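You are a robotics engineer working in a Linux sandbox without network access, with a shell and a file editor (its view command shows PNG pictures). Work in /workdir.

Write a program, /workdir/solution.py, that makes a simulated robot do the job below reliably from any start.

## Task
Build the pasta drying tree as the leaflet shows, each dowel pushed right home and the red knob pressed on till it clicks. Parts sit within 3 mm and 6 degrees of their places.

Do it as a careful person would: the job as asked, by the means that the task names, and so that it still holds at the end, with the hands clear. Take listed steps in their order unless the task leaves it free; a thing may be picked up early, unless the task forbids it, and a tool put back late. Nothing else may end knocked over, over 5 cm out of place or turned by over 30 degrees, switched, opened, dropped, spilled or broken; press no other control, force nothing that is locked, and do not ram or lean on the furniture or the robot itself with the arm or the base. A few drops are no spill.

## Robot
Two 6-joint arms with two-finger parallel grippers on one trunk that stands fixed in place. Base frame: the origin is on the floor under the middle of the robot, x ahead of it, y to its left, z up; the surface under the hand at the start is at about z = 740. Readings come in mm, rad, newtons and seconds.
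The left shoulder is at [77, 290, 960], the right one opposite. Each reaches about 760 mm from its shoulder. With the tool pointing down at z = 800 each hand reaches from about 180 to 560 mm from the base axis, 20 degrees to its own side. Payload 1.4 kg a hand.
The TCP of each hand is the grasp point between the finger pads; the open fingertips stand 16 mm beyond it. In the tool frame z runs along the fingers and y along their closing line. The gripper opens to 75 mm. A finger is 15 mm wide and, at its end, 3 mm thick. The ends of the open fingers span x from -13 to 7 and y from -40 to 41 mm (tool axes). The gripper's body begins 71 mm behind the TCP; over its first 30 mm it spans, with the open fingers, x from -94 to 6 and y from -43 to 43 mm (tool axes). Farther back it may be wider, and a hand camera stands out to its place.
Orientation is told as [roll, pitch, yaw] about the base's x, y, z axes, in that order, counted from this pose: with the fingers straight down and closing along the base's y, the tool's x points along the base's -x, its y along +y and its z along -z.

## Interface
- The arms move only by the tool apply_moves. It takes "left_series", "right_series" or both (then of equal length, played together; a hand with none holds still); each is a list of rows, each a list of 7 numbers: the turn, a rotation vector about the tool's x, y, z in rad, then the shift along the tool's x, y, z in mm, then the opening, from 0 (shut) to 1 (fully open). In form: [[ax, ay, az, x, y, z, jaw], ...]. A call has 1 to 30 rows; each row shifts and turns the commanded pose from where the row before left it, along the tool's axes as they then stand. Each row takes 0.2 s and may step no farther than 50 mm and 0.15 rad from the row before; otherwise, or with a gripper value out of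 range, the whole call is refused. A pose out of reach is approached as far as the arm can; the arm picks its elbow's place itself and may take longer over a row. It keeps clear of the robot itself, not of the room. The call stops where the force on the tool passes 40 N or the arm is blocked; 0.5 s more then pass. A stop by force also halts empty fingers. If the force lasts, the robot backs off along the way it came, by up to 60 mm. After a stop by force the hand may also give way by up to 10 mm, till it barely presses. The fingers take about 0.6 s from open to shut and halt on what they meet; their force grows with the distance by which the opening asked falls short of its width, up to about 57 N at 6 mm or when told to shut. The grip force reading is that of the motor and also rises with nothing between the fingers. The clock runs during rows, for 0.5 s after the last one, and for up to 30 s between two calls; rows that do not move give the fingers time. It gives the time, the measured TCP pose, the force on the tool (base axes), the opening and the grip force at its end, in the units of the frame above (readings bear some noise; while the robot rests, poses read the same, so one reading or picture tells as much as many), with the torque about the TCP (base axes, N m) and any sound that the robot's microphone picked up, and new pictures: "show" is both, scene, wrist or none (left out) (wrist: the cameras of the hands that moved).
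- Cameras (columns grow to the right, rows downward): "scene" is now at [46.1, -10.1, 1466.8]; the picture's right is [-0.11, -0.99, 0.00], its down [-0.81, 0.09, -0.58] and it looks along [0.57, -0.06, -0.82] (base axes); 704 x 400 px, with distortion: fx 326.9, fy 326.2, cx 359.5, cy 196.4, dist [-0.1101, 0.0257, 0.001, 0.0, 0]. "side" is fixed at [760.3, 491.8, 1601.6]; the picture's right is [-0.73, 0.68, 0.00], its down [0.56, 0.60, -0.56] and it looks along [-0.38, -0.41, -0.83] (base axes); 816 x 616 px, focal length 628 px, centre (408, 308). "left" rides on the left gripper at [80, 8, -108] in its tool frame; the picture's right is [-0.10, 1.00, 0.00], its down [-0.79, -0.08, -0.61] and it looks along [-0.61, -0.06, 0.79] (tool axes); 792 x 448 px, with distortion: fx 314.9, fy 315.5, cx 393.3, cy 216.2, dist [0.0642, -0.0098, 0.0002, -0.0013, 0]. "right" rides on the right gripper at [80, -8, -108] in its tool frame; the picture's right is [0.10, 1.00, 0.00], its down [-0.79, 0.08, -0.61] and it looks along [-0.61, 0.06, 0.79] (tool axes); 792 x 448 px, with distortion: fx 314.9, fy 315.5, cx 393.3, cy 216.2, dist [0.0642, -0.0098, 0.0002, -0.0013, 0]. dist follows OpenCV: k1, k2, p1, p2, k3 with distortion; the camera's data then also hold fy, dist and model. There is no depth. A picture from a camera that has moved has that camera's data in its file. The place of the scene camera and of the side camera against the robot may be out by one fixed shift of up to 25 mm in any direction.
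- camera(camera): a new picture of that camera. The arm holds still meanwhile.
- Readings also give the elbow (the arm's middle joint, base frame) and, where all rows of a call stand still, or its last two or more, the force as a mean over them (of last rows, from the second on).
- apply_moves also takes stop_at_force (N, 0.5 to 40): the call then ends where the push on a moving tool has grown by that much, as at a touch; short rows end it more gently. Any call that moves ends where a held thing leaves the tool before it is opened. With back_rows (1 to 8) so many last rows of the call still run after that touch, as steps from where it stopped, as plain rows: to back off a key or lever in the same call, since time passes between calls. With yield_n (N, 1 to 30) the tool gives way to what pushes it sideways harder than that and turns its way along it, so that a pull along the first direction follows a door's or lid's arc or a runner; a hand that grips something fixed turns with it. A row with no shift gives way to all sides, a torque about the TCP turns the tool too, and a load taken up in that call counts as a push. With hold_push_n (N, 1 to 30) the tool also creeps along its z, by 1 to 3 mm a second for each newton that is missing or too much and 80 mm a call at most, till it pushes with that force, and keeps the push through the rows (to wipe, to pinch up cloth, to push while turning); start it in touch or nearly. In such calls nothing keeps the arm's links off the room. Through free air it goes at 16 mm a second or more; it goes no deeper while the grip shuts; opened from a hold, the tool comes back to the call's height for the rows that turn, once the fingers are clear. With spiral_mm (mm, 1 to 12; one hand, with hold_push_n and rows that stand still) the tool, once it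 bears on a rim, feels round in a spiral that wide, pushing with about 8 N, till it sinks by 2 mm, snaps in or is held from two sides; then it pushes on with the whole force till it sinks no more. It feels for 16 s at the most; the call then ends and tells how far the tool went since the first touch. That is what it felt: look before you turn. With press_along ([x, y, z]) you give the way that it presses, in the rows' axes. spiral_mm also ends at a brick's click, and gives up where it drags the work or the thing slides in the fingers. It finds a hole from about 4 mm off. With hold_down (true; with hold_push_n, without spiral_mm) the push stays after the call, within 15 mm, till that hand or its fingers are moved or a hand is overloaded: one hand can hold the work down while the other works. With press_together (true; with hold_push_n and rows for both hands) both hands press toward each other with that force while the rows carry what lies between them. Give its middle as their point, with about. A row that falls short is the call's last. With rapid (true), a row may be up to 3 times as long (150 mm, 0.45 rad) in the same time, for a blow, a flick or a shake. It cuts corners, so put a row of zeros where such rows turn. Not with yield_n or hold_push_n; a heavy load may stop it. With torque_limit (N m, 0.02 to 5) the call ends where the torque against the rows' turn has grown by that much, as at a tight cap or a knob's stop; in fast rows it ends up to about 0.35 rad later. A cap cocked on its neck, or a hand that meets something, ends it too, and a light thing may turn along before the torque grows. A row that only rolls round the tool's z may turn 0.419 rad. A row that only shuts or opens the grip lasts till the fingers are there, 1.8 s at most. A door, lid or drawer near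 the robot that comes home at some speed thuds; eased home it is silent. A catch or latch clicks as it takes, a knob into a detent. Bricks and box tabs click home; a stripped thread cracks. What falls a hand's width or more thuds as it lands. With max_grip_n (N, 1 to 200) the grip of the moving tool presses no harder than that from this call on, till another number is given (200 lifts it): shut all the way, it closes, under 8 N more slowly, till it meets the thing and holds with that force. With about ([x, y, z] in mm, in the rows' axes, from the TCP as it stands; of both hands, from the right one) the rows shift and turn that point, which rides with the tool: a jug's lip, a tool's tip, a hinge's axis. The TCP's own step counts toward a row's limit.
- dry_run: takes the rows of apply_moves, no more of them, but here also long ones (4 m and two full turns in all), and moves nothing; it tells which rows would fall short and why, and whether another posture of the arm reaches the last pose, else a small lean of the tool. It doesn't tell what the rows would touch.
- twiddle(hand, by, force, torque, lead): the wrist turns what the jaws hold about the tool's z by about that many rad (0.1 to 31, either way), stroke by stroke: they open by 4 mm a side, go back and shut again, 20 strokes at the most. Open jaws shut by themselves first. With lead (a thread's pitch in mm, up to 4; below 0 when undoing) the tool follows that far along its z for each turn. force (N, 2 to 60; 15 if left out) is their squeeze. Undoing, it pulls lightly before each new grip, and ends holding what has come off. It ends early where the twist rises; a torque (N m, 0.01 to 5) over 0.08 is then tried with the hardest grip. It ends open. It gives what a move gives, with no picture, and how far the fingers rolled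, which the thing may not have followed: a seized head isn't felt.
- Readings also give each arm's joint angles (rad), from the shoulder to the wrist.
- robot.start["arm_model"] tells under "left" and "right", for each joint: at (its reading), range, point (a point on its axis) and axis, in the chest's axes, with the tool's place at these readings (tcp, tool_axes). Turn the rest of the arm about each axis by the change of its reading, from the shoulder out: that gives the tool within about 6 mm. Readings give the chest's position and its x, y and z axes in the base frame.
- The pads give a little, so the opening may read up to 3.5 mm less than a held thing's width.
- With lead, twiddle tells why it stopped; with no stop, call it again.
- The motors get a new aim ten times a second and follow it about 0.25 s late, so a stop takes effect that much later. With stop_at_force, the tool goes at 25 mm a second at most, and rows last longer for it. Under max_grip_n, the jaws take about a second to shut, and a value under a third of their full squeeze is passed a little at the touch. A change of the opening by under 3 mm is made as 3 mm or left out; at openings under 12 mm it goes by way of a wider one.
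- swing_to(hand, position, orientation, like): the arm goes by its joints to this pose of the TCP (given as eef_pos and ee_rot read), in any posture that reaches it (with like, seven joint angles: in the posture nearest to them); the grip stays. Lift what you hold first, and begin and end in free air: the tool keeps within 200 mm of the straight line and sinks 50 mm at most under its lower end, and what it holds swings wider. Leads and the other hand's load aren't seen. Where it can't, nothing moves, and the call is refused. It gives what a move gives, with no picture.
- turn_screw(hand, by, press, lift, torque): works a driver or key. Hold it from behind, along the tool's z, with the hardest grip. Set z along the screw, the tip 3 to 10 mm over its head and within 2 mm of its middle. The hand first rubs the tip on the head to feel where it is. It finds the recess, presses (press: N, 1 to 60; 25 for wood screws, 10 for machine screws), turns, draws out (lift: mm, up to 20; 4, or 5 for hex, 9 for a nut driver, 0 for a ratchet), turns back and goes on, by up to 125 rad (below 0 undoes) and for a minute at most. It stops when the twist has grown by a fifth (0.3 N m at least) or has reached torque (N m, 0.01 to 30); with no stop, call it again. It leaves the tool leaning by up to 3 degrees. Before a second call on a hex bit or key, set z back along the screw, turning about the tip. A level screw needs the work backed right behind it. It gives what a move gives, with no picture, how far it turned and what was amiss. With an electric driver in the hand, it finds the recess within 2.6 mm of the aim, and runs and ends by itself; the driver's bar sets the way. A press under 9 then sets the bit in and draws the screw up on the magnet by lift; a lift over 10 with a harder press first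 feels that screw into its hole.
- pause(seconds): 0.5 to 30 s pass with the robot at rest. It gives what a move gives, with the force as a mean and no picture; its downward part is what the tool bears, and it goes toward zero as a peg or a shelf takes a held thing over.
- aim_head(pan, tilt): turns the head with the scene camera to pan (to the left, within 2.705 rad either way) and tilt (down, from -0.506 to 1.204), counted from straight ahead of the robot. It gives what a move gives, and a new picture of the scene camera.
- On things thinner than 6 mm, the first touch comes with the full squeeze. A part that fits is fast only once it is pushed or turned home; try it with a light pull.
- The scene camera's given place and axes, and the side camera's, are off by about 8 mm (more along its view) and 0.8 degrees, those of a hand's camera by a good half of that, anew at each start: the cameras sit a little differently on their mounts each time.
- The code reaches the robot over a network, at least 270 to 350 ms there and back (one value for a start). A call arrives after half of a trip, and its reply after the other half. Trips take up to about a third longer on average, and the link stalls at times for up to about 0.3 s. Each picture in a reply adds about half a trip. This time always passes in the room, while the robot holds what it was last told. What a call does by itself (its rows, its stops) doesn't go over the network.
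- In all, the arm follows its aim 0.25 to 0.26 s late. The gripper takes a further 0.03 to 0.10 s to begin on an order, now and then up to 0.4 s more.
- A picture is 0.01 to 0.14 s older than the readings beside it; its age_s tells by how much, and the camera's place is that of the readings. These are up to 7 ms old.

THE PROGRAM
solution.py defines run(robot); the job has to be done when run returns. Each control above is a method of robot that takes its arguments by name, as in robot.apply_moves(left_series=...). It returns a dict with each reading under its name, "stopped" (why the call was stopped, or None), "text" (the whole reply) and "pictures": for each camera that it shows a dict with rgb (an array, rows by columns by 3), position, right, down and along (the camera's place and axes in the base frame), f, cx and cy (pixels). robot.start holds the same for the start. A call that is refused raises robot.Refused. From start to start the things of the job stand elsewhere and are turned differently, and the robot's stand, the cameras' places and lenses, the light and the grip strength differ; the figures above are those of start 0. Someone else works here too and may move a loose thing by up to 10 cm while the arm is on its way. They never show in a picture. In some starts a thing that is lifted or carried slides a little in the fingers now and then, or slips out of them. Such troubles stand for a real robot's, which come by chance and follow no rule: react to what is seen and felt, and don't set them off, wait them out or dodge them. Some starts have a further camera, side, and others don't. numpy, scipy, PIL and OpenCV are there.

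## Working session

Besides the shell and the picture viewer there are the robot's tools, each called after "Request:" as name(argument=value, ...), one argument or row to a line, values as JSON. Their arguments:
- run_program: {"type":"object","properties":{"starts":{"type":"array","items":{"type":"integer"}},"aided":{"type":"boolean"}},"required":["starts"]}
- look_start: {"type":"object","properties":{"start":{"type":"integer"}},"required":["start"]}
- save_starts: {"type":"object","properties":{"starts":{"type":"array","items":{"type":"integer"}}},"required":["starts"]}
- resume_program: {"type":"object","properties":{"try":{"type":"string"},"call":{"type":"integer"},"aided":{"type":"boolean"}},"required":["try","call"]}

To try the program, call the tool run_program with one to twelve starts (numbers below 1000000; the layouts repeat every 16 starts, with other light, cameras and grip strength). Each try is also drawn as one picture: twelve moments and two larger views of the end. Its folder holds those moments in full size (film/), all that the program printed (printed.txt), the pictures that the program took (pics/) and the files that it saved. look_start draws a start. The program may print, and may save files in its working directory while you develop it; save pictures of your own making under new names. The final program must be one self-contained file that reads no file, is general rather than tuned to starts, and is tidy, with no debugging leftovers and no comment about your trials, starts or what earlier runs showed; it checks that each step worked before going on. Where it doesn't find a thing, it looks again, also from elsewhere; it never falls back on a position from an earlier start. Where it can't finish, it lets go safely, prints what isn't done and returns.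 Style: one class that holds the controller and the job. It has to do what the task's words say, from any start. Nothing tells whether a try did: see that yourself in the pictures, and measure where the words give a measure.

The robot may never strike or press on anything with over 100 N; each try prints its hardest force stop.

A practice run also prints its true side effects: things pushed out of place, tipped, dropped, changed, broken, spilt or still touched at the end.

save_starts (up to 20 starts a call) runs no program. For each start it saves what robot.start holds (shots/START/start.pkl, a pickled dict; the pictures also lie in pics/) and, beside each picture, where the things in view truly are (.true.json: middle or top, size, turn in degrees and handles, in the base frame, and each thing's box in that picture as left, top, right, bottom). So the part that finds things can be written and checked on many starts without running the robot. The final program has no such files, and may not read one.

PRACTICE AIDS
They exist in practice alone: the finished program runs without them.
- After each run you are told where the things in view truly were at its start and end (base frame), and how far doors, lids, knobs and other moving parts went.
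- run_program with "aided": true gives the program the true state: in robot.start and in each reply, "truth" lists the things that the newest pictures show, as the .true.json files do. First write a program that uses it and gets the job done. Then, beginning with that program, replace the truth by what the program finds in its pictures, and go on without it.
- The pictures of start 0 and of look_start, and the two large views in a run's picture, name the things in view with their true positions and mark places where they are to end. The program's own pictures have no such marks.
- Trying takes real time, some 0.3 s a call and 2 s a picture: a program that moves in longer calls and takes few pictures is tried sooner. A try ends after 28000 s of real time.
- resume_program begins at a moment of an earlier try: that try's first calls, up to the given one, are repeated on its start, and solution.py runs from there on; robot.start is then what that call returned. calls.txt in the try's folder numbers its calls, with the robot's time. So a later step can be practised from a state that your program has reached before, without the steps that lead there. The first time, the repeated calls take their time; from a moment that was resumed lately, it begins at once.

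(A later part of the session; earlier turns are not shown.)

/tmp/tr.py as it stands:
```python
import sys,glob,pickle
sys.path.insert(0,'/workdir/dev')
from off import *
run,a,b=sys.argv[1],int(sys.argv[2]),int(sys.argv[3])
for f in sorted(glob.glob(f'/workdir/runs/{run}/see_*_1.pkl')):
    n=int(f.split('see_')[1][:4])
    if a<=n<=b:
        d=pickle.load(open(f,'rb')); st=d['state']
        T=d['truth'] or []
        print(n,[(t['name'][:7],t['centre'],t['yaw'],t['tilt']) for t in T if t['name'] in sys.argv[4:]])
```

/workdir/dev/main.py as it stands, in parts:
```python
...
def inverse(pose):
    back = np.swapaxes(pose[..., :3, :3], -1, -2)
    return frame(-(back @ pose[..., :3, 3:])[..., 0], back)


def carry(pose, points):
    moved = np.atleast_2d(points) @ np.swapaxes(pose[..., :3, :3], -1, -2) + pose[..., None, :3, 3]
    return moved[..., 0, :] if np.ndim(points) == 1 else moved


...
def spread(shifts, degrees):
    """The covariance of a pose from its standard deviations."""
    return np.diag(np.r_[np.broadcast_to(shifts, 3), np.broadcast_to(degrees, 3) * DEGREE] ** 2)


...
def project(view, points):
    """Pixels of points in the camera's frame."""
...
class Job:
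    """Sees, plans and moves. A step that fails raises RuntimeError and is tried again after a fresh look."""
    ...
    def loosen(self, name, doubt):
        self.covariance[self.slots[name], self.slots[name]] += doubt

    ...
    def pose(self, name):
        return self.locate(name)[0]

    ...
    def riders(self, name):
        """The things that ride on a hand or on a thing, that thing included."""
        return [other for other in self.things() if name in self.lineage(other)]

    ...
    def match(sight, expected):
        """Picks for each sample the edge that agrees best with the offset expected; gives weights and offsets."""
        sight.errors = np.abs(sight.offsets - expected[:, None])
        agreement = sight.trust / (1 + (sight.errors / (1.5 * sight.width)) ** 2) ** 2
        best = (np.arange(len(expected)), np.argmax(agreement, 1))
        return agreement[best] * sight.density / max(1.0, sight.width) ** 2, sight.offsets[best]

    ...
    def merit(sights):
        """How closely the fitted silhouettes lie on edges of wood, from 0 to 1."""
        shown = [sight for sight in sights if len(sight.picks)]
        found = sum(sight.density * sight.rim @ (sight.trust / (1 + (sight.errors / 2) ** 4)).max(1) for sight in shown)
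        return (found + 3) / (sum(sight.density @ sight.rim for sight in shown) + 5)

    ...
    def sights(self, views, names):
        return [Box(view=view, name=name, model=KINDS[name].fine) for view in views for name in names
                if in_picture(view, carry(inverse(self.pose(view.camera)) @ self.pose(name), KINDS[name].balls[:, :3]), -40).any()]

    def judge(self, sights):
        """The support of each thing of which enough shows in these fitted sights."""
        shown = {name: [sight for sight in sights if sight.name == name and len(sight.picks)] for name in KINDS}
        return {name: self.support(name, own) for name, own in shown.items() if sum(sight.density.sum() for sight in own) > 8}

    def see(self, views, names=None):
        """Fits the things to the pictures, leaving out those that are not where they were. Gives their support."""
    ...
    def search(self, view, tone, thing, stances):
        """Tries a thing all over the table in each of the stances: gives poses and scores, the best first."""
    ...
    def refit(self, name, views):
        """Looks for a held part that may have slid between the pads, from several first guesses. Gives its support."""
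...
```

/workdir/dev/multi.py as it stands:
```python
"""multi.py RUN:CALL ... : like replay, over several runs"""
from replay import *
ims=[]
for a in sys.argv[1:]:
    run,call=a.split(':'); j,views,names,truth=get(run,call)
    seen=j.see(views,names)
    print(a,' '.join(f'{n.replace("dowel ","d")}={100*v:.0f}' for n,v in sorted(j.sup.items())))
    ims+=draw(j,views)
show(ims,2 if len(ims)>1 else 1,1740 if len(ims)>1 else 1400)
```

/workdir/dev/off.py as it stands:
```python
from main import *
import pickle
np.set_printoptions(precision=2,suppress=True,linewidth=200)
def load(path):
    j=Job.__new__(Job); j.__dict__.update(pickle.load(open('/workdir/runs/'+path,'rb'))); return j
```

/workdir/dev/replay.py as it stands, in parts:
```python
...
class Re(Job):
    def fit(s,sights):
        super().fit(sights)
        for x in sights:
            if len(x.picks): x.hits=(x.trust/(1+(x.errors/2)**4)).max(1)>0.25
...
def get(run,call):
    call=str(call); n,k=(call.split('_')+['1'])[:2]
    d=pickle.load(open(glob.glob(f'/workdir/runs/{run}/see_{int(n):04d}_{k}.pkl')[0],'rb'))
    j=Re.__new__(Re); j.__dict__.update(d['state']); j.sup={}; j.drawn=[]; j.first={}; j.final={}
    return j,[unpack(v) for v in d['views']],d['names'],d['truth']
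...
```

```bash
cd /workdir/runs; f(){ awk -F'[][ ]' -v a=$2 -v b=$3 '$2>=a && $2<=b' 036_start$1/notes.txt | grep -E 'miss|lean|true|SLID' | awk '/true/{t=$0; sub(/^[^]]*] /,"",t); print prev"  T "t; prev=""; next} {if(prev!="")print prev; prev=$0} END{print prev}' | cut -c1-150; echo; }; f 18 741 900; f 30 124 213
```

```text
[749 1364s] miss right hand [-0.1 -0.5  0.2] [-0.   0.1  0.1]
[756 1382s] miss knob [-3.   1.9 50.9] [-0.3  0.3 -0.2]
[759 1388s] SLID knob [-0.3 -0.1 -1.1] [-0.7  4.5  0.1] 1.00
[759 1388s] miss knob [-0.7  1.1 -2.4] [-0.4  5.2  0.3]
[762 1393s] miss knob [-0.6  0.3 -0.7] [-0.2  0.  -0.1]
[762 1393s] miss knob [-0.6  0.3 17.3] [-0.2  0.  -0.1]
[765 1399s] miss knob [-0.7  0.8 12.4] [-0.4 -2.4 -0.1]  T true [  0.   1. 107.] z[1040.0, 1081.0] yaw225.0 tilt7
[768 1404s] miss knob [-0.6  0.8 12.5] [-0.5 -3.7 -0.5]  T true [  0.   1. 107.] z[1040.0, 1082.0] yaw224.0 tilt8
[772 1412s] miss knob [ 1.5 -1.2  1.4] [-0.9 -1.2  0.8]
[775 1417s] miss knob [-0.4  0.2  1.4] [0.  0.2 0.4]
[775 1417s] miss knob [-0.4  0.2 19.4] [0.  0.2 0.4]
[778 1423s] miss knob [ 3.7 -0.5 14.8] [-0.2 -2.1  0.6]  T true [  5.   5. 108.] z[1041.0, 1082.0] yaw224.0 tilt5
[781 1428s] miss knob [ 7.5  0.7 14.2] [ 0.6 -1.9  0.4]  T true [  6.   7. 108.] z[1041.0, 1083.0] yaw224.0 tilt6
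[785 1436s] miss knob [ 2.  -0.6 -1. ] [0.5 0.5 0.1]
[788 1442s] miss knob [-0.   0.3  0.4] [ 0.  -0.2 -0.2]
[788 1442s] miss knob [ 0.7  0.3 18.4] [ 0.  -0.2 -0.2]
[791 1447s] SLID knob [2.8 0.6 0.2] [ 0.2 -7.4 -0.4] 0.88
[791 1447s] miss knob [ 3.1  1.8 14. ] [ -0.1 -10.   -0.6]  T true [  1.   2. 107.] z[1041.0, 1082.0] yaw224.0 tilt6
[794 1452s] miss knob [ 2.9  1.7 14.2] [ -0.4 -12.2  -1.7]  T true [  2.   3. 108.] z[1041.0, 1083.0] yaw223.0 tilt7
[798 1461s] SLID knob [-5.6 -0.8  2.2] [0.1 7.8 0. ] 1.00
[798 1461s] miss knob [ 0.9 -2.1 -1.1] [ 0.1  9.  -0.2]
[801 1467s] miss knob [-0.4 -0.9  1.8] [-0.1 -0.4 -0.2]
[804 1473s] miss knob [ 0.4 -0.4  0.8] [ 0.2 -0.5 -0.2]
[804 1473s] miss knob [-0.3 -0.4 18.8] [ 0.2 -0.5 -0.2]
[807 1478s] SLID knob [ 4.4  0.4 -2.7] [-0.3  1.8  0. ] 0.77
[807 1478s] miss knob [ 4.7  1.1 12.9] [-0.5 -1.3 -0.2]  T true [  3.   4. 108.] z[1041.0, 1082.0] yaw225.0 tilt5
[810 1484s] miss knob [ 4.5  1.4 13.1] [-0.8 -2.8 -0.2]  T true [  3.   5. 108.] z[1041.0, 1083.0] yaw225.0 tilt6
[814 1491s] SLID knob [-6.  -0.3  1.8] [-0.4  4.4 -0.1] 0.86
[814 1491s] miss knob [ 0.  -0.6  1.8] [-0.1  5.6 -0.2]
[817 1498s] miss knob [ 0.5 -0.2  1. ] [-0.2  0.3  0.3]
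[817 1498s] miss knob [ 0.5  0.5 19. ] [-0.2  0.3  0.3]
[820 1504s] SLID knob [ 6.6  0.4 -1.2] [ 0.1 -6.1 -0.1] 0.58
[820 1504s] miss knob [ 7.8  0.9 14.5] [-0.6 -8.9 -0. ]  T true [  5.   5. 109.] z[1041.0, 1085.0] yaw227.0 tilt11
[823 1509s] miss knob [ 7.7  0.7 14.9] [ -0.9 -10.8  -0.1]  T true [  5.   6. 109.] z[1041.0, 1086.0] yaw226.0 tilt12
[827 1517s] SLID knob [0.3 0.5 2.4] [  1.  -14.6  -0.7] 0.84
[827 1517s] miss knob [ 8.4 -2.1  4.1] [  0.7 -13.3  -0.9]
[830 1524s] miss knob [0.1 0.4 1.9] [ 0.1  0.1 -0.2]
[830 1524s] miss knob [ 0.1 -0.3 19.9] [ 0.1  0.1 -0.2]
[833 1530s] SLID knob [-1.7 -0.4  0.1] [0.1 7.  0.3] 0.41
[833 1530s] miss knob [-0.7  0.1 11.7] [0.2 6.4 0.1]  T true [  3.   3. 104.] z[1036.0, 1080.0] yaw226.0 tilt11
[836 1535s] miss knob [-2.2  0.   7.2] [0.2 6.6 0.2]  T true [ 2.  3. 99.] z[1031.0, 1075.0] yaw226.0 tilt11
[837 1544s] lean right 3 felt -4 err 0.03
[839 1544s] miss knob [-1.6 -0.1  3.1] [-0.5 -0.9  0.2]  T true [ 2.  2. 96.] z[1031.0, 1070.0] yaw226.0 tilt3
[840 1549s] lean right 6 felt -7 err 0.06
[842 1549s] miss knob [-1.8  0.   2.9] [-0.1 -0.4 -0.3]  T true [ 2.  2. 96.] z[1030.0, 1070.0] yaw226.0 tilt4
[843 1554s] lean right 9 felt -10 err 0.07
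[845 1554s] SLID knob [ 0.1 -0.1 -1.1] [-0.6  6.9  0.7] 0.99
[845 1554s] miss knob [-1.8 -0.1  1.5] [-0.7  7.2  0.7]  T true [ 2.  3. 96.] z[1030.0, 1070.0] yaw226.0 tilt4
[846 1560s] lean right 12 felt -13 err 0.10
[848 1560s] miss knob [-2.3 -0.2  0.8] [-1.3  5.3  0.8]  T true [ 3.  4. 95.] z[1030.0, 1069.0] yaw226.0 tilt3
[849 1564s] lean right 18 felt -18 err 0.14
[854 1570s] miss knob [-0.1  0.2  2.1] [ 0.7 -0.4 -0.1]  T true [ 0.  0. 96.] z[1030.0, 1067.0] yaw226.0 tilt0


[131 243s] miss right hand [-0.2  0.   0.7] [ 0.3 -0.1 -0. ]
[140 260s] miss drilled [-5.6 -2.5 53.5] [-0.2  0.8 -0.4]
[143 264s] miss drilled [-4.6 -1.7 -1.2] [-0.1  0.7  0.1]
[146 268s] miss drilled [-1.7  0.5 -1.7] [0.3 0.3 0.1]
[149 271s] miss drilled [-1.3  0.7 -1.6] [-0.2  0.2 -0.2]
[152 275s] miss drilled [-0.9 -0.1 -2.5] [-0.2  0.1 -0.2]
[152 275s] miss drilled [-0.9 -0.1 25.5] [-0.2  0.1 -0.2]
[155 278s] miss drilled [ 0.7 -0.6 24.8] [-0.3 -0.9 -0.6]  T true [ -1.   0. 147.] z[889.0, 1067.0] yaw180.0 tilt1
[158 282s] miss drilled [ 0.7 -0.7 25. ] [-0.5 -1.9 -0.4]  T true [ -1.   0. 147.] z[889.0, 1067.0] yaw180.0 tilt2
[162 288s] miss drilled [-1.5  1.  -0.8] [0.1 0.3 0. ]
[165 292s] miss drilled [ 0.4  0.2 -1.8] [-0.1 -0.  -0.1]
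[165 292s] miss drilled [ 0.4  0.2 26.2] [-0.1 -0.  -0.1]
[168 295s] miss drilled [ 1.  -0.5 25.3] [-0.4 -0.8 -0.3]  T true [  0.   1. 147.] z[890.0, 1067.0] yaw181.0 tilt0
[171 298s] miss drilled [ 1.1 -1.  25.1] [-0.6 -1.3 -0.3]  T true [  0.   1. 147.] z[890.0, 1067.0] yaw181.0 tilt1
[175 304s] miss drilled [ 0.9 -1.2  1.6] [-0.1 -0.1  0.2]
[178 308s] miss drilled [-1.2 -0.7 -2.4] [-0.3  0.3 -0.1]
[181 312s] miss drilled [0.1 1.  0.2] [ 0. -0.  0.]
[181 312s] miss drilled [ 0.8  1.  28.2] [ 0. -0.  0.]
[184 316s] miss drilled [ 3.   1.3 26.7] [-0.  -1.  -0.2]  T true [  1.   2. 149.] z[891.0, 1069.0] yaw180.0 tilt1
[187 319s] miss drilled [ 3.3  0.9 26.9] [-0.1 -1.6 -0.3]  T true [  0.   2. 149.] z[891.0, 1069.0] yaw180.0 tilt1
[191 325s] miss drilled [-0.6 -1.5  1. ] [-0.2  0.3  0.1]
[194 329s] miss drilled [-0.1 -0.3 -1.5] [-0.4  0.3 -0.1]
[194 329s] miss drilled [-0.8 -0.3 26.5] [-0.4  0.3 -0.1]
[197 332s] miss drilled [ 0.1 -0.6 19.2] [-0.4 -0.2 -0.1]  T true [  0.   0. 141.] z[884.0, 1061.0] yaw180.0 tilt0
[200 336s] miss drilled [ 0.5 -0.9 13.2] [-0.3 -0.2 -0.1]  T true [  0.   0. 135.] z[878.0, 1055.0] yaw180.0 tilt0
[201 340s] lean right 3 felt -1 err 0.01
[204 343s] miss drilled [ 1.1 -1.8  1.6] [-0.1 -0.5 -0.1]
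```

```bash
cd /workdir/dev; awk -F'[][ ]' '$2>=741 && $2<=768' ../runs/036_start18/notes.txt | grep -E 'refit|see' | cut -c1-150; python3 /tmp/tr.py 036_start18 741 835 'top knob'; python3 multi.py 036_start18:756 036_start18:762
```

```text
[741 1348s] see r knob=96  0.1s
[744 1356s] see r knob=100  0.1s
[746 1359s] see r knob=100  0.1s
[752 1368s] see r   0.1s
[752 1368s] refit knob 1.00 merit 72 68 72 73 74 73 73 71 2.9s
[756 1382s] see lr d1=99 d2=100 d3=100 d4=100 d6=100 d7=100 drilled=90  0.6s
[756 1382s] refit knob 0.95 merit 65 66 68 63 66 66 65 60 2.9s
[759 1388s] see lr d1=98 d2=100 d3=94 d4=100 d6=100 d7=76 drilled=94  0.6s
[759 1388s] refit knob 1.00 merit 68 68 66 68 73 73 72 71 2.1s
[762 1393s] see lr d1=100 d2=96 d3=90 d4=100 d6=100 d7=67 drilled=91  0.7s
[762 1393s] refit knob 0.99 merit 69 64 67 64 64 63 62 56 1.8s
[765 1399s] see lr d1=98 d2=100 d3=100 d4=100 d6=100 d7=60 drilled=91  0.5s
[765 1399s] refit knob 1.00 merit 69 64 64 61 61 70 58 63 1.7s
[768 1404s] see lr d1=98 d2=100 d3=100 d4=100 d6=100 d7=55 drilled=79  0.5s
[768 1404s] refit knob 1.00 merit 66 65 63 59 59 61 61 63 1.8s
741 [('top kno', [379.0, -466.0, 758.0], 30.0, 0)]
744 [('top kno', [379.0, -466.0, 758.0], 30.0, 0)]
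746 [('top kno', [379.0, -466.0, 758.0], 30.0, 0)]
752 [('top kno', [377.0, -466.0, 797.0], 30.0, 1)]
756 [('top kno', [397.0, -54.0, 1098.0], 103.0, 1)]
759 [('top kno', [399.0, -53.0, 1063.0], 103.0, 0)]
762 [('top kno', [399.0, -54.0, 1065.0], 103.0, 5)]
765 [('top kno', [401.0, -52.0, 1061.0], 103.0, 7)]
768 [('top kno', [402.0, -51.0, 1061.0], 103.0, 8)]
772 [('top kno', [404.0, -51.0, 1066.0], 104.0, 4)]
775 [('top kno', [402.0, -52.0, 1066.0], 103.0, 3)]
778 [('top kno', [405.0, -48.0, 1062.0], 103.0, 5)]
781 [('top kno', [406.0, -47.0, 1062.0], 103.0, 6)]
785 [('top kno', [403.0, -52.0, 1065.0], 103.0, 4)]
788 [('top kno', [401.0, -53.0, 1066.0], 103.0, 4)]
791 [('top kno', [402.0, -51.0, 1061.0], 103.0, 6)]
794 [('top kno', [405.0, -49.0, 1062.0], 103.0, 7)]
798 [('top kno', [406.0, -51.0, 1062.0], 105.0, 5)]
801 [('top kno', [403.0, -52.0, 1066.0], 105.0, 4)]
804 [('top kno', [403.0, -51.0, 1065.0], 105.0, 4)]
807 [('top kno', [405.0, -48.0, 1062.0], 105.0, 5)]
810 [('top kno', [406.0, -47.0, 1062.0], 105.0, 6)]
814 [('top kno', [404.0, -50.0, 1066.0], 106.0, 4)]
817 [('top kno', [403.0, -50.0, 1066.0], 107.0, 9)]
820 [('top kno', [407.0, -47.0, 1063.0], 107.0, 11)]
823 [('top kno', [409.0, -45.0, 1063.0], 107.0, 12)]
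827 [('top kno', [408.0, -51.0, 1068.0], 106.0, 2)]
830 [('top kno', [403.0, -52.0, 1066.0], 107.0, 12)]
833 [('top kno', [403.0, -51.0, 1058.0], 107.0, 11)]
036_start18:756 d1=99 d2=100 d3=100 d4=100 d6=100 d7=100 drilled=90
036_start18:762 d1=100 d2=96 d3=90 d4=100 d6=100 d7=67 drilled=92
```

View /tmp/m.png

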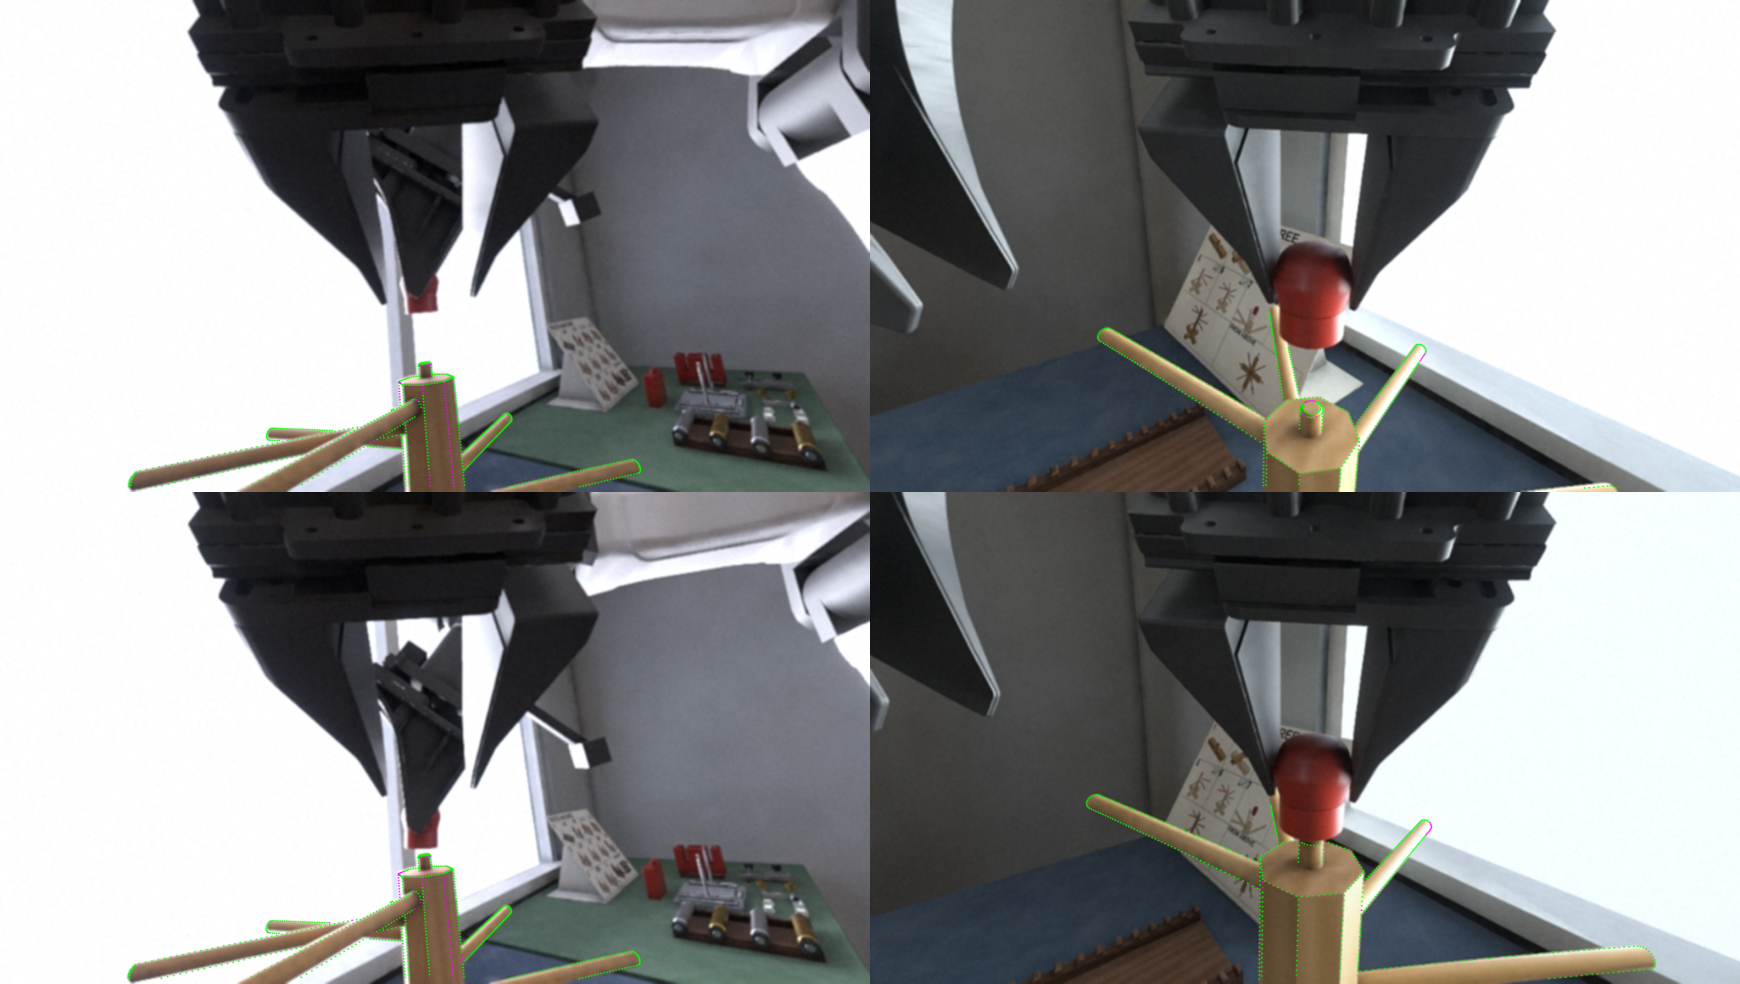

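```bash
cd /workdir/dev; cat > knobfit.py <<'E'
from replay import *
ims=[]
for a in sys.argv[1:]:
    run,call=a.split(':'); j,views,names,truth=get(run,call)
    j.see(views,names); j.final={}
    s=j.sights(views,['knob']); j.loosen('knob',spread(1,2)); j.fit(s); j.judge(s)
    T=[t for t in truth if t['name']=='top knob'][0]
    print(a,'merit',round(j.merit(s),2),'tilt est',np.degrees(np.arccos(j.pose('knob')[2,2])).round(1),'true',T['tilt'])
    for view in views:
        c=project(view,carry(inverse(j.pose(view.camera))@j.pose('knob'),np.array([0,0,18.]))[None])[0]
        z=7 if view.camera==('right' if 'knob' in j.riders('right hand') else 'left') else 10; r=int(430/z/2*1.9) if z==7 else int(430/z/2*1.5)
        im=cv2.resize((255*(np.clip(view.image,0,255)/255)**0.6).astype(np.uint8),None,fx=z,fy=z,interpolation=cv2.INTER_CUBIC)
        for x in j.final.get('knob',[]):
            if x.view is view:
                for p,hit in zip(x.pixels,x.hits): cv2.circle(im,tuple(int(v) for v in np.round((p+0.5)*z-0.5)),3,(0,255,0) if hit else (255,0,255),-1)
        im=np.pad(im,((r*z,r*z),(r*z,r*z),(0,0)))[int(c[1]*z):int(c[1]*z)+2*r*z,int(c[0]*z):int(c[0]*z)+2*r*z]
        ims.append(cv2.resize(im[::-1,::-1],(430,430),interpolation=cv2.INTER_AREA))
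while len(ims)%4: ims.append(0*ims[0])
cv2.imwrite('/tmp/m.png',np.vstack([np.hstack(ims[k:k+4]) for k in range(0,len(ims),4)])[...,::-1])
E
grep -h 'refit knob' ../runs/036_start{12,16,21,22,26,30}/notes.txt | cut -c1-70 | awk 'NR%3==0' | head -30; python3 knobfit.py 036_start18:756 036_start18:759 036_start18:762 036_start18:830
```

```text
[52 109s] refit knob 0.99 merit 68 60 64 66 66 66 66 65 1.0s
[802 1455s] refit knob 0.90 merit 68 68 70 68 68 68 61 59 1.8s
[811 1471s] refit knob 1.00 merit 70 61 74 70 70 71 71 68 1.6s
[820 1488s] refit knob 1.00 merit 69 59 69 70 69 68 59 58 2.7s
[908 1571s] refit knob 1.00 merit 88 0.1s
[917 1583s] refit knob 1.00 merit 86 0.1s
[926 1593s] refit knob 1.00 merit 83 0.1s
[864 1434s] refit knob 1.00 merit 80 0.1s
[873 1445s] refit knob 1.00 merit 86 0.1s
[882 1456s] refit knob 1.00 merit 85 0.1s
[891 1467s] refit knob 0.99 merit 85 0.1s
[27 54s] refit knob 0.79 merit 68 60 68 66 68 68 66 62 1.5s
[691 1280s] refit knob 0.91 merit 64 53 63 64 62 64 65 65 1.8s
[700 1297s] refit knob 1.00 merit 68 58 68 69 69 69 69 64 1.8s
[709 1313s] refit knob 1.00 merit 67 54 66 67 67 66 66 65 1.9s
[718 1328s] refit knob 0.99 merit 66 52 57 66 66 65 65 62 2.7s
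[762 1448s] refit knob 0.99 merit 68 65 68 69 70 69 68 67 1.0s
[773 1473s] refit knob 1.00 merit 57 50 55 56 55 57 55 49 1.9s
[782 1490s] refit knob 1.00 merit 60 50 56 60 60 60 58 56 1.6s
[791 1504s] refit knob 0.99 merit 61 53 57 60 60 59 60 52 1.5s
[800 1520s] refit knob 1.00 merit 67 54 61 67 65 65 59 59 1.8s
[827 1529s] refit knob 0.92 merit 67 62 68 68 67 67 67 57 2.5s
[836 1546s] refit knob 0.93 merit 70 58 68 70 70 70 69 60 1.6s
[845 1560s] refit knob 0.98 merit 70 59 69 69 67 67 68 65 1.6s
[854 1575s] refit knob 0.91 merit 70 61 70 70 69 69 69 60 2.5s
036_start18:756 merit 0.66 tilt est 1.0 true 1
036_start18:759 merit 0.72 tilt est 1.1 true 0
036_start18:762 merit 0.65 tilt est 1.5 true 5
036_start18:830 merit 0.66 tilt est 2.1 true 12
```

View /tmp/m.png

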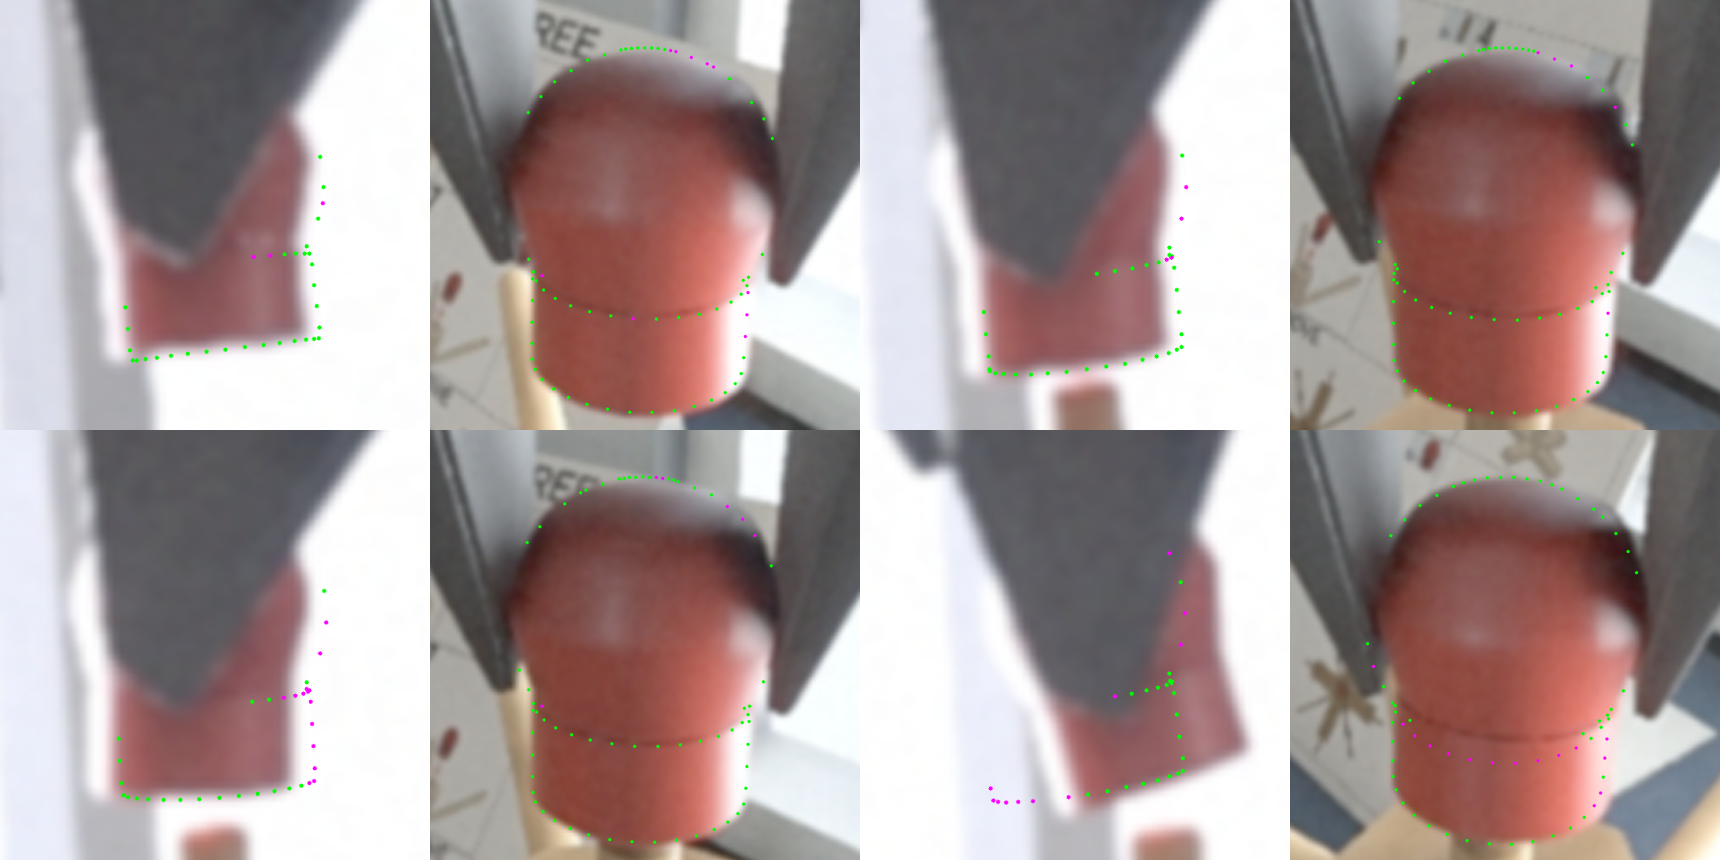

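```bash
cd /workdir/dev; python3 - <<'E'
import re,glob,collections
g=collections.defaultdict(list)
for d in sorted(glob.glob('/workdir/runs/03[356]_start*')):
    for l in open(d+'/notes.txt'):
        m=re.search(r'\[(\d+) .*refit (\w+)( \d)? [\d.]+ merit ([\d ]+) [\d.]+s',l)
        if m:
            v=[int(x) for x in m[4].split()]
            if len(v)>1 and max(v[1:])-v[0]>=4: g[m[2]].append(f'{v[0]}+{max(v[1:])-v[0]}')
for k,v in g.items(): print(k,' '.join(sorted(v,key=lambda s:int(s.split('+')[1]))))
E
```

```text
Traceback (most recent call last):
  File "<stdin>", line 4, in <module>
FileNotFoundError: [Errno 2] No such file or directory: '/workdir/runs/035_start4/notes.txt'
```

```bash
cd /workdir/dev; python3 - <<'E'
import re,glob,collections
g=collections.defaultdict(list)
for d in sorted(glob.glob('/workdir/runs/03[36]_start*')):
    for l in open(d+'/notes.txt'):
        m=re.search(r'\[(\d+) .*refit (\w+)( \d)? [\d.]+ merit ([\d ]+) [\d.]+s',l)
        if m:
            v=[int(x) for x in m[4].split()]
            if len(v)>1 and max(v[1:])-v[0]>=4: g[m[2]].append(f'{v[0]}+{max(v[1:])-v[0]}')
for k,v in g.items(): print(k,' '.join(sorted(v,key=lambda s:int(s.split('+')[1]))))
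E
grep -c SLID ../runs/036_start*/notes.txt; grep -h SLID ../runs/036_start{18,12,21,22,26,30,16}/notes.txt | cut -c1-90 | head -70
```

```text
cross 77+4 78+4 67+5 72+6 70+12 52+16 53+38 37+48 21+68
dowel 75+4 76+5 77+5 72+7 58+7 77+8 74+8 73+9 74+10 76+10 75+11 69+14 64+14 67+15 75+17 57+18 77+18 76+18 73+18 58+18 55+20 60+20 75+20 68+20 55+21 75+21 67+22 62+23 52+23 73+23 71+24 54+24 69+24 65+26 62+27 69+27 60+28 66+29 56+29 47+30 62+30 48+30 48+31 60+32 46+33 51+33 62+33 60+33 62+33 62+34 60+34 58+34 57+34 61+34 56+35 57+35 45+37 51+37 58+37 42+38 42+38 54+38 44+39 46+39 50+40 48+41 54+42 53+43 53+43 46+45 45+46 47+47 48+48 36+49 36+50 40+57 34+60
knob 76+4 75+4 70+4 65+4 62+4 71+4 72+4 73+5 76+5 72+5 73+5 67+5 68+5 69+7 59+7 72+7 76+8 62+9 59+9 67+9 63+11 60+11 63+12 62+12 47+12 53+12 54+13 38+33
drilled 76+4 66+12 66+15 72+26
plain 60+24 55+28 44+51
../runs/036_start12/notes.txt:0
../runs/036_start15/notes.txt:0
../runs/036_start16/notes.txt:4
../runs/036_start17/notes.txt:1
../runs/036_start18/notes.txt:18
../runs/036_start21/notes.txt:9
../runs/036_start22/notes.txt:2
../runs/036_start25/notes.txt:22
../runs/036_start26/notes.txt:0
../runs/036_start3/notes.txt:7
../runs/036_start30/notes.txt:3
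../runs/036_start4/notes.txt:2
[232 428s] SLID dowel 5 [-7.   0.1  0.6] [0.1 3.1 0.2] 1.00
[247 452s] SLID dowel 5 [ 0.3 -0.5 -5.2] [-0.8 -2.2 -0.3] 0.97
[623 1106s] SLID dowel 2 [11.9 -0.9 -4.8] [-0.6 -5.  -0.1] 0.85
[626 1112s] SLID dowel 2 [-43.    3.8   9.8] [ 1.3 14.4 -0.4] 1.00
[632 1124s] SLID dowel 2 [ 5.3 -2.1  1. ] [-0.9 -2.2  0.8] 0.37
[635 1131s] SLID dowel 2 [ 6.2 -2.1  0.9] [-0.9 -2.5 -0.3] 0.97
[651 1168s] SLID dowel 2 [ 5.7 -0.5  0.3] [-0.2 -2.5 -0. ] 0.25
[657 1179s] SLID dowel 2 [-4.9  0.3  0.3] [ 0.   2.2 -0.6] 1.00
[663 1192s] SLID dowel 2 [-5.6 -1.6  0.7] [-0.5  2.3  0.8] 0.99
[759 1388s] SLID knob [-0.3 -0.1 -1.1] [-0.7  4.5  0.1] 1.00
[791 1447s] SLID knob [2.8 0.6 0.2] [ 0.2 -7.4 -0.4] 0.88
[798 1461s] SLID knob [-5.6 -0.8  2.2] [0.1 7.8 0. ] 1.00
[807 1478s] SLID knob [ 4.4  0.4 -2.7] [-0.3  1.8  0. ] 0.77
[814 1491s] SLID knob [-6.  -0.3  1.8] [-0.4  4.4 -0.1] 0.86
[820 1504s] SLID knob [ 6.6  0.4 -1.2] [ 0.1 -6.1 -0.1] 0.58
[827 1517s] SLID knob [0.3 0.5 2.4] [  1.  -14.6  -0.7] 0.84
[833 1530s] SLID knob [-1.7 -0.4  0.1] [0.1 7.  0.3] 0.41
[845 1554s] SLID knob [ 0.1 -0.1 -1.1] [-0.6  6.9  0.7] 0.99
[241 395s] SLID drilled [-8.3 -0.2 -3.8] [-0.1  4.   0.1] 0.96
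[314 511s] SLID dowel 2 [ 6.5  0.7 -0.2] [ 0.2 -2.6 -0.2] 1.00
[320 520s] SLID dowel 2 [-11.3  -0.9   1.5] [-0.4  5.  -0.2] 1.00
[428 710s] SLID dowel 8 [-41.8   0.4   3.7] [ 0.2 14.9  0.5] 1.00
[437 724s] SLID dowel 8 [ 6.  -2.2  0.4] [-1.  -2.7  0.3] 0.14
[440 730s] SLID dowel 8 [ 6.6 -1.6  0. ] [-0.7 -3.1  0. ] 0.13
[462 762s] SLID dowel 8 [12.1 -0.7  0.7] [-0.4 -5.5  0.1] 0.24
[468 773s] SLID dowel 8 [-17.3   2.1   1.6] [1.  8.1 0.6] 1.00
[471 779s] SLID dowel 8 [ 0.  -4.9  0.3] [-2.3 -0.   0.2] 0.18
[609 1119s] SLID dowel 2 [-4.7 -1.6 -0.2] [-0.4  1.7 -0.4] 0.27
[664 1221s] SLID dowel 1 [-7.6  1.3  0.3] [ 0.6  3.5 -0.2] 1.00
[514 928s] SLID dowel 5 [-5.3  0.5  0.5] [0.2 2.3 0.9] 0.67
[785 1441s] SLID dowel 1 [-9.8  0.9  1.7] [ 0.3  4.3 -0.2] 0.59
[788 1448s] SLID dowel 1 [-4.4 -0.9 -0.6] [-0.4  1.8  0.2] 0.85
[211 396s] SLID drilled [  0.5  -1.7 -20.4] [-0.  -0.1  0.1] 0.71
[216 410s] SLID drilled [ 0.6  3.9 -2.4] [ 1.5 -0.2 -0.3] 0.48
[651 1134s] SLID dowel 6 [-13.9   0.4   0.5] [ 0.1  6.  -0.4] 0.97
[818 1400s] SLID dowel 1 [-9.7 -1.2  1.2] [-0.4  4.2  0.1] 0.98
```

```bash
cd /workdir/dev; cp -r src src_v3; cat > knobtest.py <<'E'
from replay import *
import re
def m2(sights):
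    found=total=0
    for s in sights:
        if len(s.picks):
            w=s.density*s.rim; w=w*min(1,25/max(w.sum(),1))
            found+=w@(s.trust/(1+(s.errors/2)**4)).max(1); total+=w.sum()
    return (found+1.5)/(total+2.5)
class T(Re):
    def merit(s,sights):
        s.log.append((Job.merit(sights),m2(sights),np.degrees(np.arccos(s.pose('knob')[2,2])))); return 0.1
for d in sys.argv[1:]:
    calls=[int(re.match(r'\[(\d+)',l)[1]) for l in open(f'/workdir/runs/{d}/notes.txt') if 'refit knob' in l]
    for c in calls[-40:]:
        j,views,names,truth=get(d,c)
        if len(views)<2: continue
        j.__class__=T; j.log=[]
        j.see(views,names); j.refit('knob',views)
        L=np.array(j.log); t=[t for t in truth if t['name']=='top knob'][0]['tilt']
        a,b=1+np.argmax(L[1:,0]),1+np.argmax(L[1:,1])
        print(d,c,'true',t,f'| default {L[0,2]:.0f} m {L[0,0]:.2f} {L[0,1]:.2f} | old {L[a,2]:.0f} {L[a,0]-L[0,0]:+.2f} | new {L[b,2]:.0f} {L[b,1]-L[0,1]:+.2f}')
E
export OMP_NUM_THREADS=1; (timeout 500 python3 knobtest.py 036_start18 > /tmp/a.txt &  timeout 500 python3 knobtest.py 036_start26 036_start25 036_start12 > /tmp/b.txt; wait); cat /tmp/a.txt /tmp/b.txt
```

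```text
036_start18 756 true 1 | default 0 m 0.65 0.66 | old 4 +0.02 | new 2 +0.01
036_start18 759 true 0 | default 1 m 0.68 0.70 | old 5 +0.05 | new 5 +0.04
036_start18 762 true 5 | default 0 m 0.70 0.70 | old 5 -0.03 | new 5 -0.01
036_start18 765 true 7 | default 1 m 0.68 0.69 | old 0 +0.02 | new 0 +0.01
036_start18 768 true 8 | default 2 m 0.66 0.67 | old 12 +0.01 | new 12 +0.00
036_start18 772 true 4 | default 2 m 0.62 0.57 | old 12 +0.09 | new 1 +0.16
036_start18 775 true 3 | default 1 m 0.69 0.72 | old 4 +0.03 | new 2 +0.03
036_start18 778 true 5 | default 1 m 0.74 0.78 | old 1 +0.01 | new 2 +0.01
036_start18 781 true 6 | default 3 m 0.59 0.57 | old 2 +0.09 | new 2 +0.13
036_start18 785 true 4 | default 1 m 0.73 0.76 | old 2 +0.01 | new 2 +0.03
036_start18 788 true 4 | default 0 m 0.76 0.79 | old 1 +0.01 | new 1 +0.02
036_start18 791 true 6 | default 2 m 0.65 0.64 | old 9 +0.05 | new 9 +0.08
036_start18 794 true 7 | default 11 m 0.71 0.72 | old 2 -0.01 | new 2 -0.00
036_start18 798 true 5 | default 2 m 0.61 0.55 | old 10 +0.12 | new 2 +0.23
036_start18 801 true 4 | default 1 m 0.71 0.75 | old 5 +0.02 | new 3 +0.03
036_start18 804 true 4 | default 1 m 0.71 0.75 | old 1 +0.01 | new 4 +0.02
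036_start18 807 true 5 | default 2 m 0.54 0.50 | old 1 +0.13 | new 1 +0.16
036_start18 810 true 6 | default 2 m 0.65 0.63 | old 17 +0.03 | new 17 +0.04
036_start18 814 true 4 | default 2 m 0.61 0.56 | old 1 +0.09 | new 1 +0.18
036_start18 817 true 9 | default 1 m 0.62 0.62 | old 5 +0.03 | new 5 +0.08
036_start18 820 true 11 | default 2 m 0.51 0.48 | old 6 +0.13 | new 15 +0.14
036_start18 823 true 12 | default 9 m 0.65 0.62 | old 21 +0.01 | new 21 +0.03
036_start18 827 true 2 | default 3 m 0.60 0.55 | old 12 +0.06 | new 12 +0.06
036_start18 830 true 12 | default 2 m 0.65 0.60 | old 17 +0.04 | new 17 +0.03
036_start18 833 true 11 | default 1 m 0.68 0.63 | old 15 +0.09 | new 15 +0.09
036_start18 836 true 11 | default 6 m 0.75 0.72 | old 15 +0.02 | new 15 +0.02
036_start18 839 true 3 | default 1 m 0.71 0.67 | old 7 +0.05 | new 7 +0.08
036_start18 842 true 4 | default 1 m 0.71 0.67 | old 7 +0.04 | new 7 +0.07
036_start18 845 true 4 | default 2 m 0.73 0.68 | old 8 +0.06 | new 8 +0.10
036_start18 848 true 3 | default 8 m 0.79 0.79 | old 6 +0.02 | new 6 +0.03
036_start26 767 true 1 | default 1 m 0.51 0.46 | old 5 -0.00 | new 5 +0.00
036_start26 770 true 1 | default 1 m 0.56 0.53 | old 5 +0.01 | new 3 +0.00
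036_start26 773 true 1 | default 1 m 0.57 0.52 | old 3 -0.00 | new 3 -0.00
036_start26 776 true 0 | default 1 m 0.61 0.58 | old 1 +0.00 | new 5 +0.01
036_start26 779 true 0 | default 1 m 0.61 0.59 | old 1 +0.01 | new 1 +0.02
036_start26 782 true 1 | default 1 m 0.60 0.60 | old 3 +0.00 | new 3 +0.00
036_start26 785 true 1 | default 1 m 0.60 0.61 | old 1 +0.01 | new 1 +0.01
036_start26 788 true 1 | default 2 m 0.61 0.61 | old 3 +0.00 | new 3 +0.01
036_start26 791 true 1 | default 2 m 0.60 0.61 | old 7 +0.00 | new 7 +0.01
036_start26 794 true 1 | default 2 m 0.63 0.63 | old 1 +0.00 | new 1 +0.01
036_start26 797 true 1 | default 2 m 0.62 0.62 | old 2 +0.01 | new 2 +0.01
036_start26 800 true 0 | default 2 m 0.67 0.66 | old 1 +0.01 | new 1 +0.01
036_start25 1150 true 1 | default 1 m 0.87 0.87 | old 1 +0.00 | new 1 +0.00
036_start25 1153 true 1 | default 0 m 0.88 0.88 | old 4 +0.00 | new 4 +0.00
036_start25 1156 true 1 | default 0 m 0.88 0.89 | old 0 +0.00 | new 0 +0.01
036_start25 1159 true 1 | default 0 m 0.88 0.89 | old 1 -0.01 | new 1 -0.00
036_start25 1162 true 1 | default 0 m 0.84 0.85 | old 1 -0.00 | new 1 +0.00
036_start25 1165 true 2 | default 0 m 0.84 0.86 | old 3 -0.01 | new 3 -0.02
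036_start25 1168 true 2 | default 0 m 0.84 0.85 | old 1 -0.00 | new 1 -0.00
036_start25 1171 true 1 | default 0 m 0.83 0.84 | old 0 +0.01 | new 0 +0.01
036_start25 1174 true 1 | default 0 m 0.84 0.85 | old 1 +0.00 | new 1 +0.00
036_start25 1177 true 1 | default 0 m 0.84 0.86 | old 1 -0.01 | new 1 -0.01
036_start25 1180 true 0 | default 1 m 0.86 0.89 | old 2 +0.01 | new 2 +0.01
036_start12 799 true 0 | default 2 m 0.66 0.67 | old 2 +0.01 | new 4 +0.01
036_start12 802 true 2 | default 1 m 0.67 0.68 | old 5 +0.02 | new 5 +0.02
036_start12 805 true 2 | default 0 m 0.68 0.69 | old 15 +0.02 | new 5 +0.01
036_start12 808 true 2 | default 0 m 0.69 0.71 | old 14 +0.02 | new 7 +0.01
036_start12 811 true 3 | default 1 m 0.70 0.72 | old 5 +0.03 | new 5 +0.03
036_start12 814 true 2 | default 1 m 0.70 0.73 | old 6 +0.02 | new 6 +0.02
036_start12 817 true 2 | default 0 m 0.71 0.74 | old 4 +0.02 | new 4 +0.02
036_start12 820 true 2 | default 0 m 0.69 0.71 | old 1 +0.01 | new 1 +0.01
036_start12 823 true 1 | default 1 m 0.69 0.72 | old 2 -0.00 | new 2 -0.00
```

```bash
cd /workdir/runs; awk -F'[][ ]' '$2>=1108 && $2<=1146' 036_start25/notes.txt | cut -c1-170; python3 /tmp/tr.py 036_start25 1112 1146 'top knob'; awk -F'[][ ]' '$2>=256 && $2<=267' 036_start25/notes.txt | cut -c1-170; grep -h 'miss [lr].* hand' 036_start*/notes.txt | tr -d '[]' | awk '{printf "%d\n", sqrt($6*$6+$7*$7+$8*$8)}' | sort -n | uniq -c
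```

```text
[1108 2028s] see lr cross=97 d1=100 d2=100 d3=84 d4=100 d5=72 d6=100 d7=99 drilled=92 foot=100 plain=88  0.9s
[1108 2028s] miss dowel 1 [-0.1 -0.   0.5] [-0.8 -1.5  0.5]
[1108 2028s] true r 83.7 tilt 21 post [294.0, 19.0, 954.0] 0
[1108 2028s] DONE dowel 8 True 515s real 358s cpu 361MB
[1108 2028s] STEP the knob
[1108 2028s] CHECKPOINT the knob
[1111 2033s] see r d1=100 d6=100 d7=100 drilled=100  0.3s
[1112 2033s] see s cross=45 d1=88 d2=94 d3=92 d4=77 d5=81 d6=100 d7=68 drilled=94 foot=81 plain=100  0.5s
[1115 2042s] see r knob=96  0.1s
[1115 2042s] GRIP knob right p30 [-2.  0. 26.] cost 0.1
[1118 2051s] see r knob=18 MISSED knob 0.1s
[1118 2051s] see r knob=59  0.1s
[1120 2054s] see r knob=43  0.1s
[1123 2059s] miss right hand [-0.3  0.9 -0.4] [ 0.1  0.2 -0. ]
[1124 2060s] FAIL the knob RuntimeError('the fingers missed the knob') take_hold:1379 < take_hold:1927 < pick_up:1408 < fetch:1510 < bring:1606 < mount:1614 < add_part:17
[1124 2060s] CHECKPOINT failed
[1129 2070s] see s cross=50 d1=62 d2=94 d3=97 d4=53 d5=62 d6=100 d7=71 d8=78 drilled=96 foot=76 knob=43 plain=100  0.5s
[1130 2070s] see s cross=50 d1=64 d2=94 d3=97 d4=53 d5=62 d6=100 d7=72 d8=79 drilled=96 foot=77 knob=40 plain=100 MISSED knob 1.0s
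[1131 2074s] see s cross=51 d1=63 d2=94 d3=97 d4=60 d5=62 d6=100 d7=77 d8=80 drilled=96 foot=75 plain=100  0.5s
[1131 2074s] see s knob=84  0.1s
[1133 2086s] see l cross=7 d1=99 d2=100 d3=95 d4=100 d5=73 d7=100 d8=96 drilled=93 foot=89 plain=92 MISSED cross 1.1s
[1135 2092s] see r knob=99  0.1s
[1135 2092s] GRIP knob right p30 [-2.  0. 26.] cost 0.1
[1138 2099s] see r knob=99  0.1s
[1140 2102s] see r knob=99  0.1s
[1142 2105s] miss right hand [ 0.2 -0.5  0.2] [ 0.  -0.   0.1]
[1143 2107s] gap 29.5
[1145 2109s] see r   0.1s
[1145 2109s] refit knob 0.99 merit 72 68 72 72 72 73 73 69 1.2s
1112 [('top kno', [394.0, -405.0, 758.0], 177.0, 0)]
1115 [('top kno', [394.0, -405.0, 758.0], 177.0, 0)]
1118 [('top kno', [479.0, -404.0, 758.0], 164.0, 0)]
1120 [('top kno', [479.0, -404.0, 758.0], 164.0, 0)]
1129 [('top kno', [479.0, -404.0, 758.0], 164.0, 0)]
1130 [('top kno', [479.0, -404.0, 758.0], 164.0, 0)]
1131 [('top kno', [479.0, -404.0, 758.0], 164.0, 0)]
1133 [('top kno', [479.0, -404.0, 758.0], 164.0, 0)]
1135 [('top kno', [479.0, -404.0, 758.0], 164.0, 0)]
1138 [('top kno', [479.0, -404.0, 758.0], 164.0, 0)]
1140 [('top kno', [479.0, -404.0, 758.0], 164.0, 0)]
1145 [('top kno', [477.0, -406.0, 795.0], 163.0, 0)]
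[256 526s] see l cross=100 foot=100  0.4s
[256 526s] GRIP cross right p50 [ 0. 50. 21.] cost 2.7
[260 542s] see r cross=100 d1=82 d2=88 d3=77 d4=72 d5=95 d6=100 d7=67 d8=99  0.4s
[262 545s] see r cross=100 d1=82 d3=91 d4=92 d5=76 d6=100 d7=87 d8=80  0.8s
[266 551s] miss right hand [ 4.9 -1.3  2. ] [ 0.2 -0.1  0.1]
[267 553s] gap 49.9
    140 0
     79 1
     12 2
      2 3
      2 4
      2 5
```

```bash
cd /workdir/dev; python3 multi.py 036_start25:1118_2 036_start25:1120 036_start25:1129 036_start25:1133
```

```text
036_start25:1118_2 knob=69
036_start25:1120 knob=54
036_start25:1129 cross=50 d1=62 d2=94 d3=97 d4=53 d5=62 d6=100 d7=71 d8=78 drilled=96 foot=74 knob=42 plain=100
036_start25:1133 cross=7 d1=99 d2=100 d3=97 d4=100 d5=62 d7=100 d8=96 drilled=94 foot=89 plain=92
```

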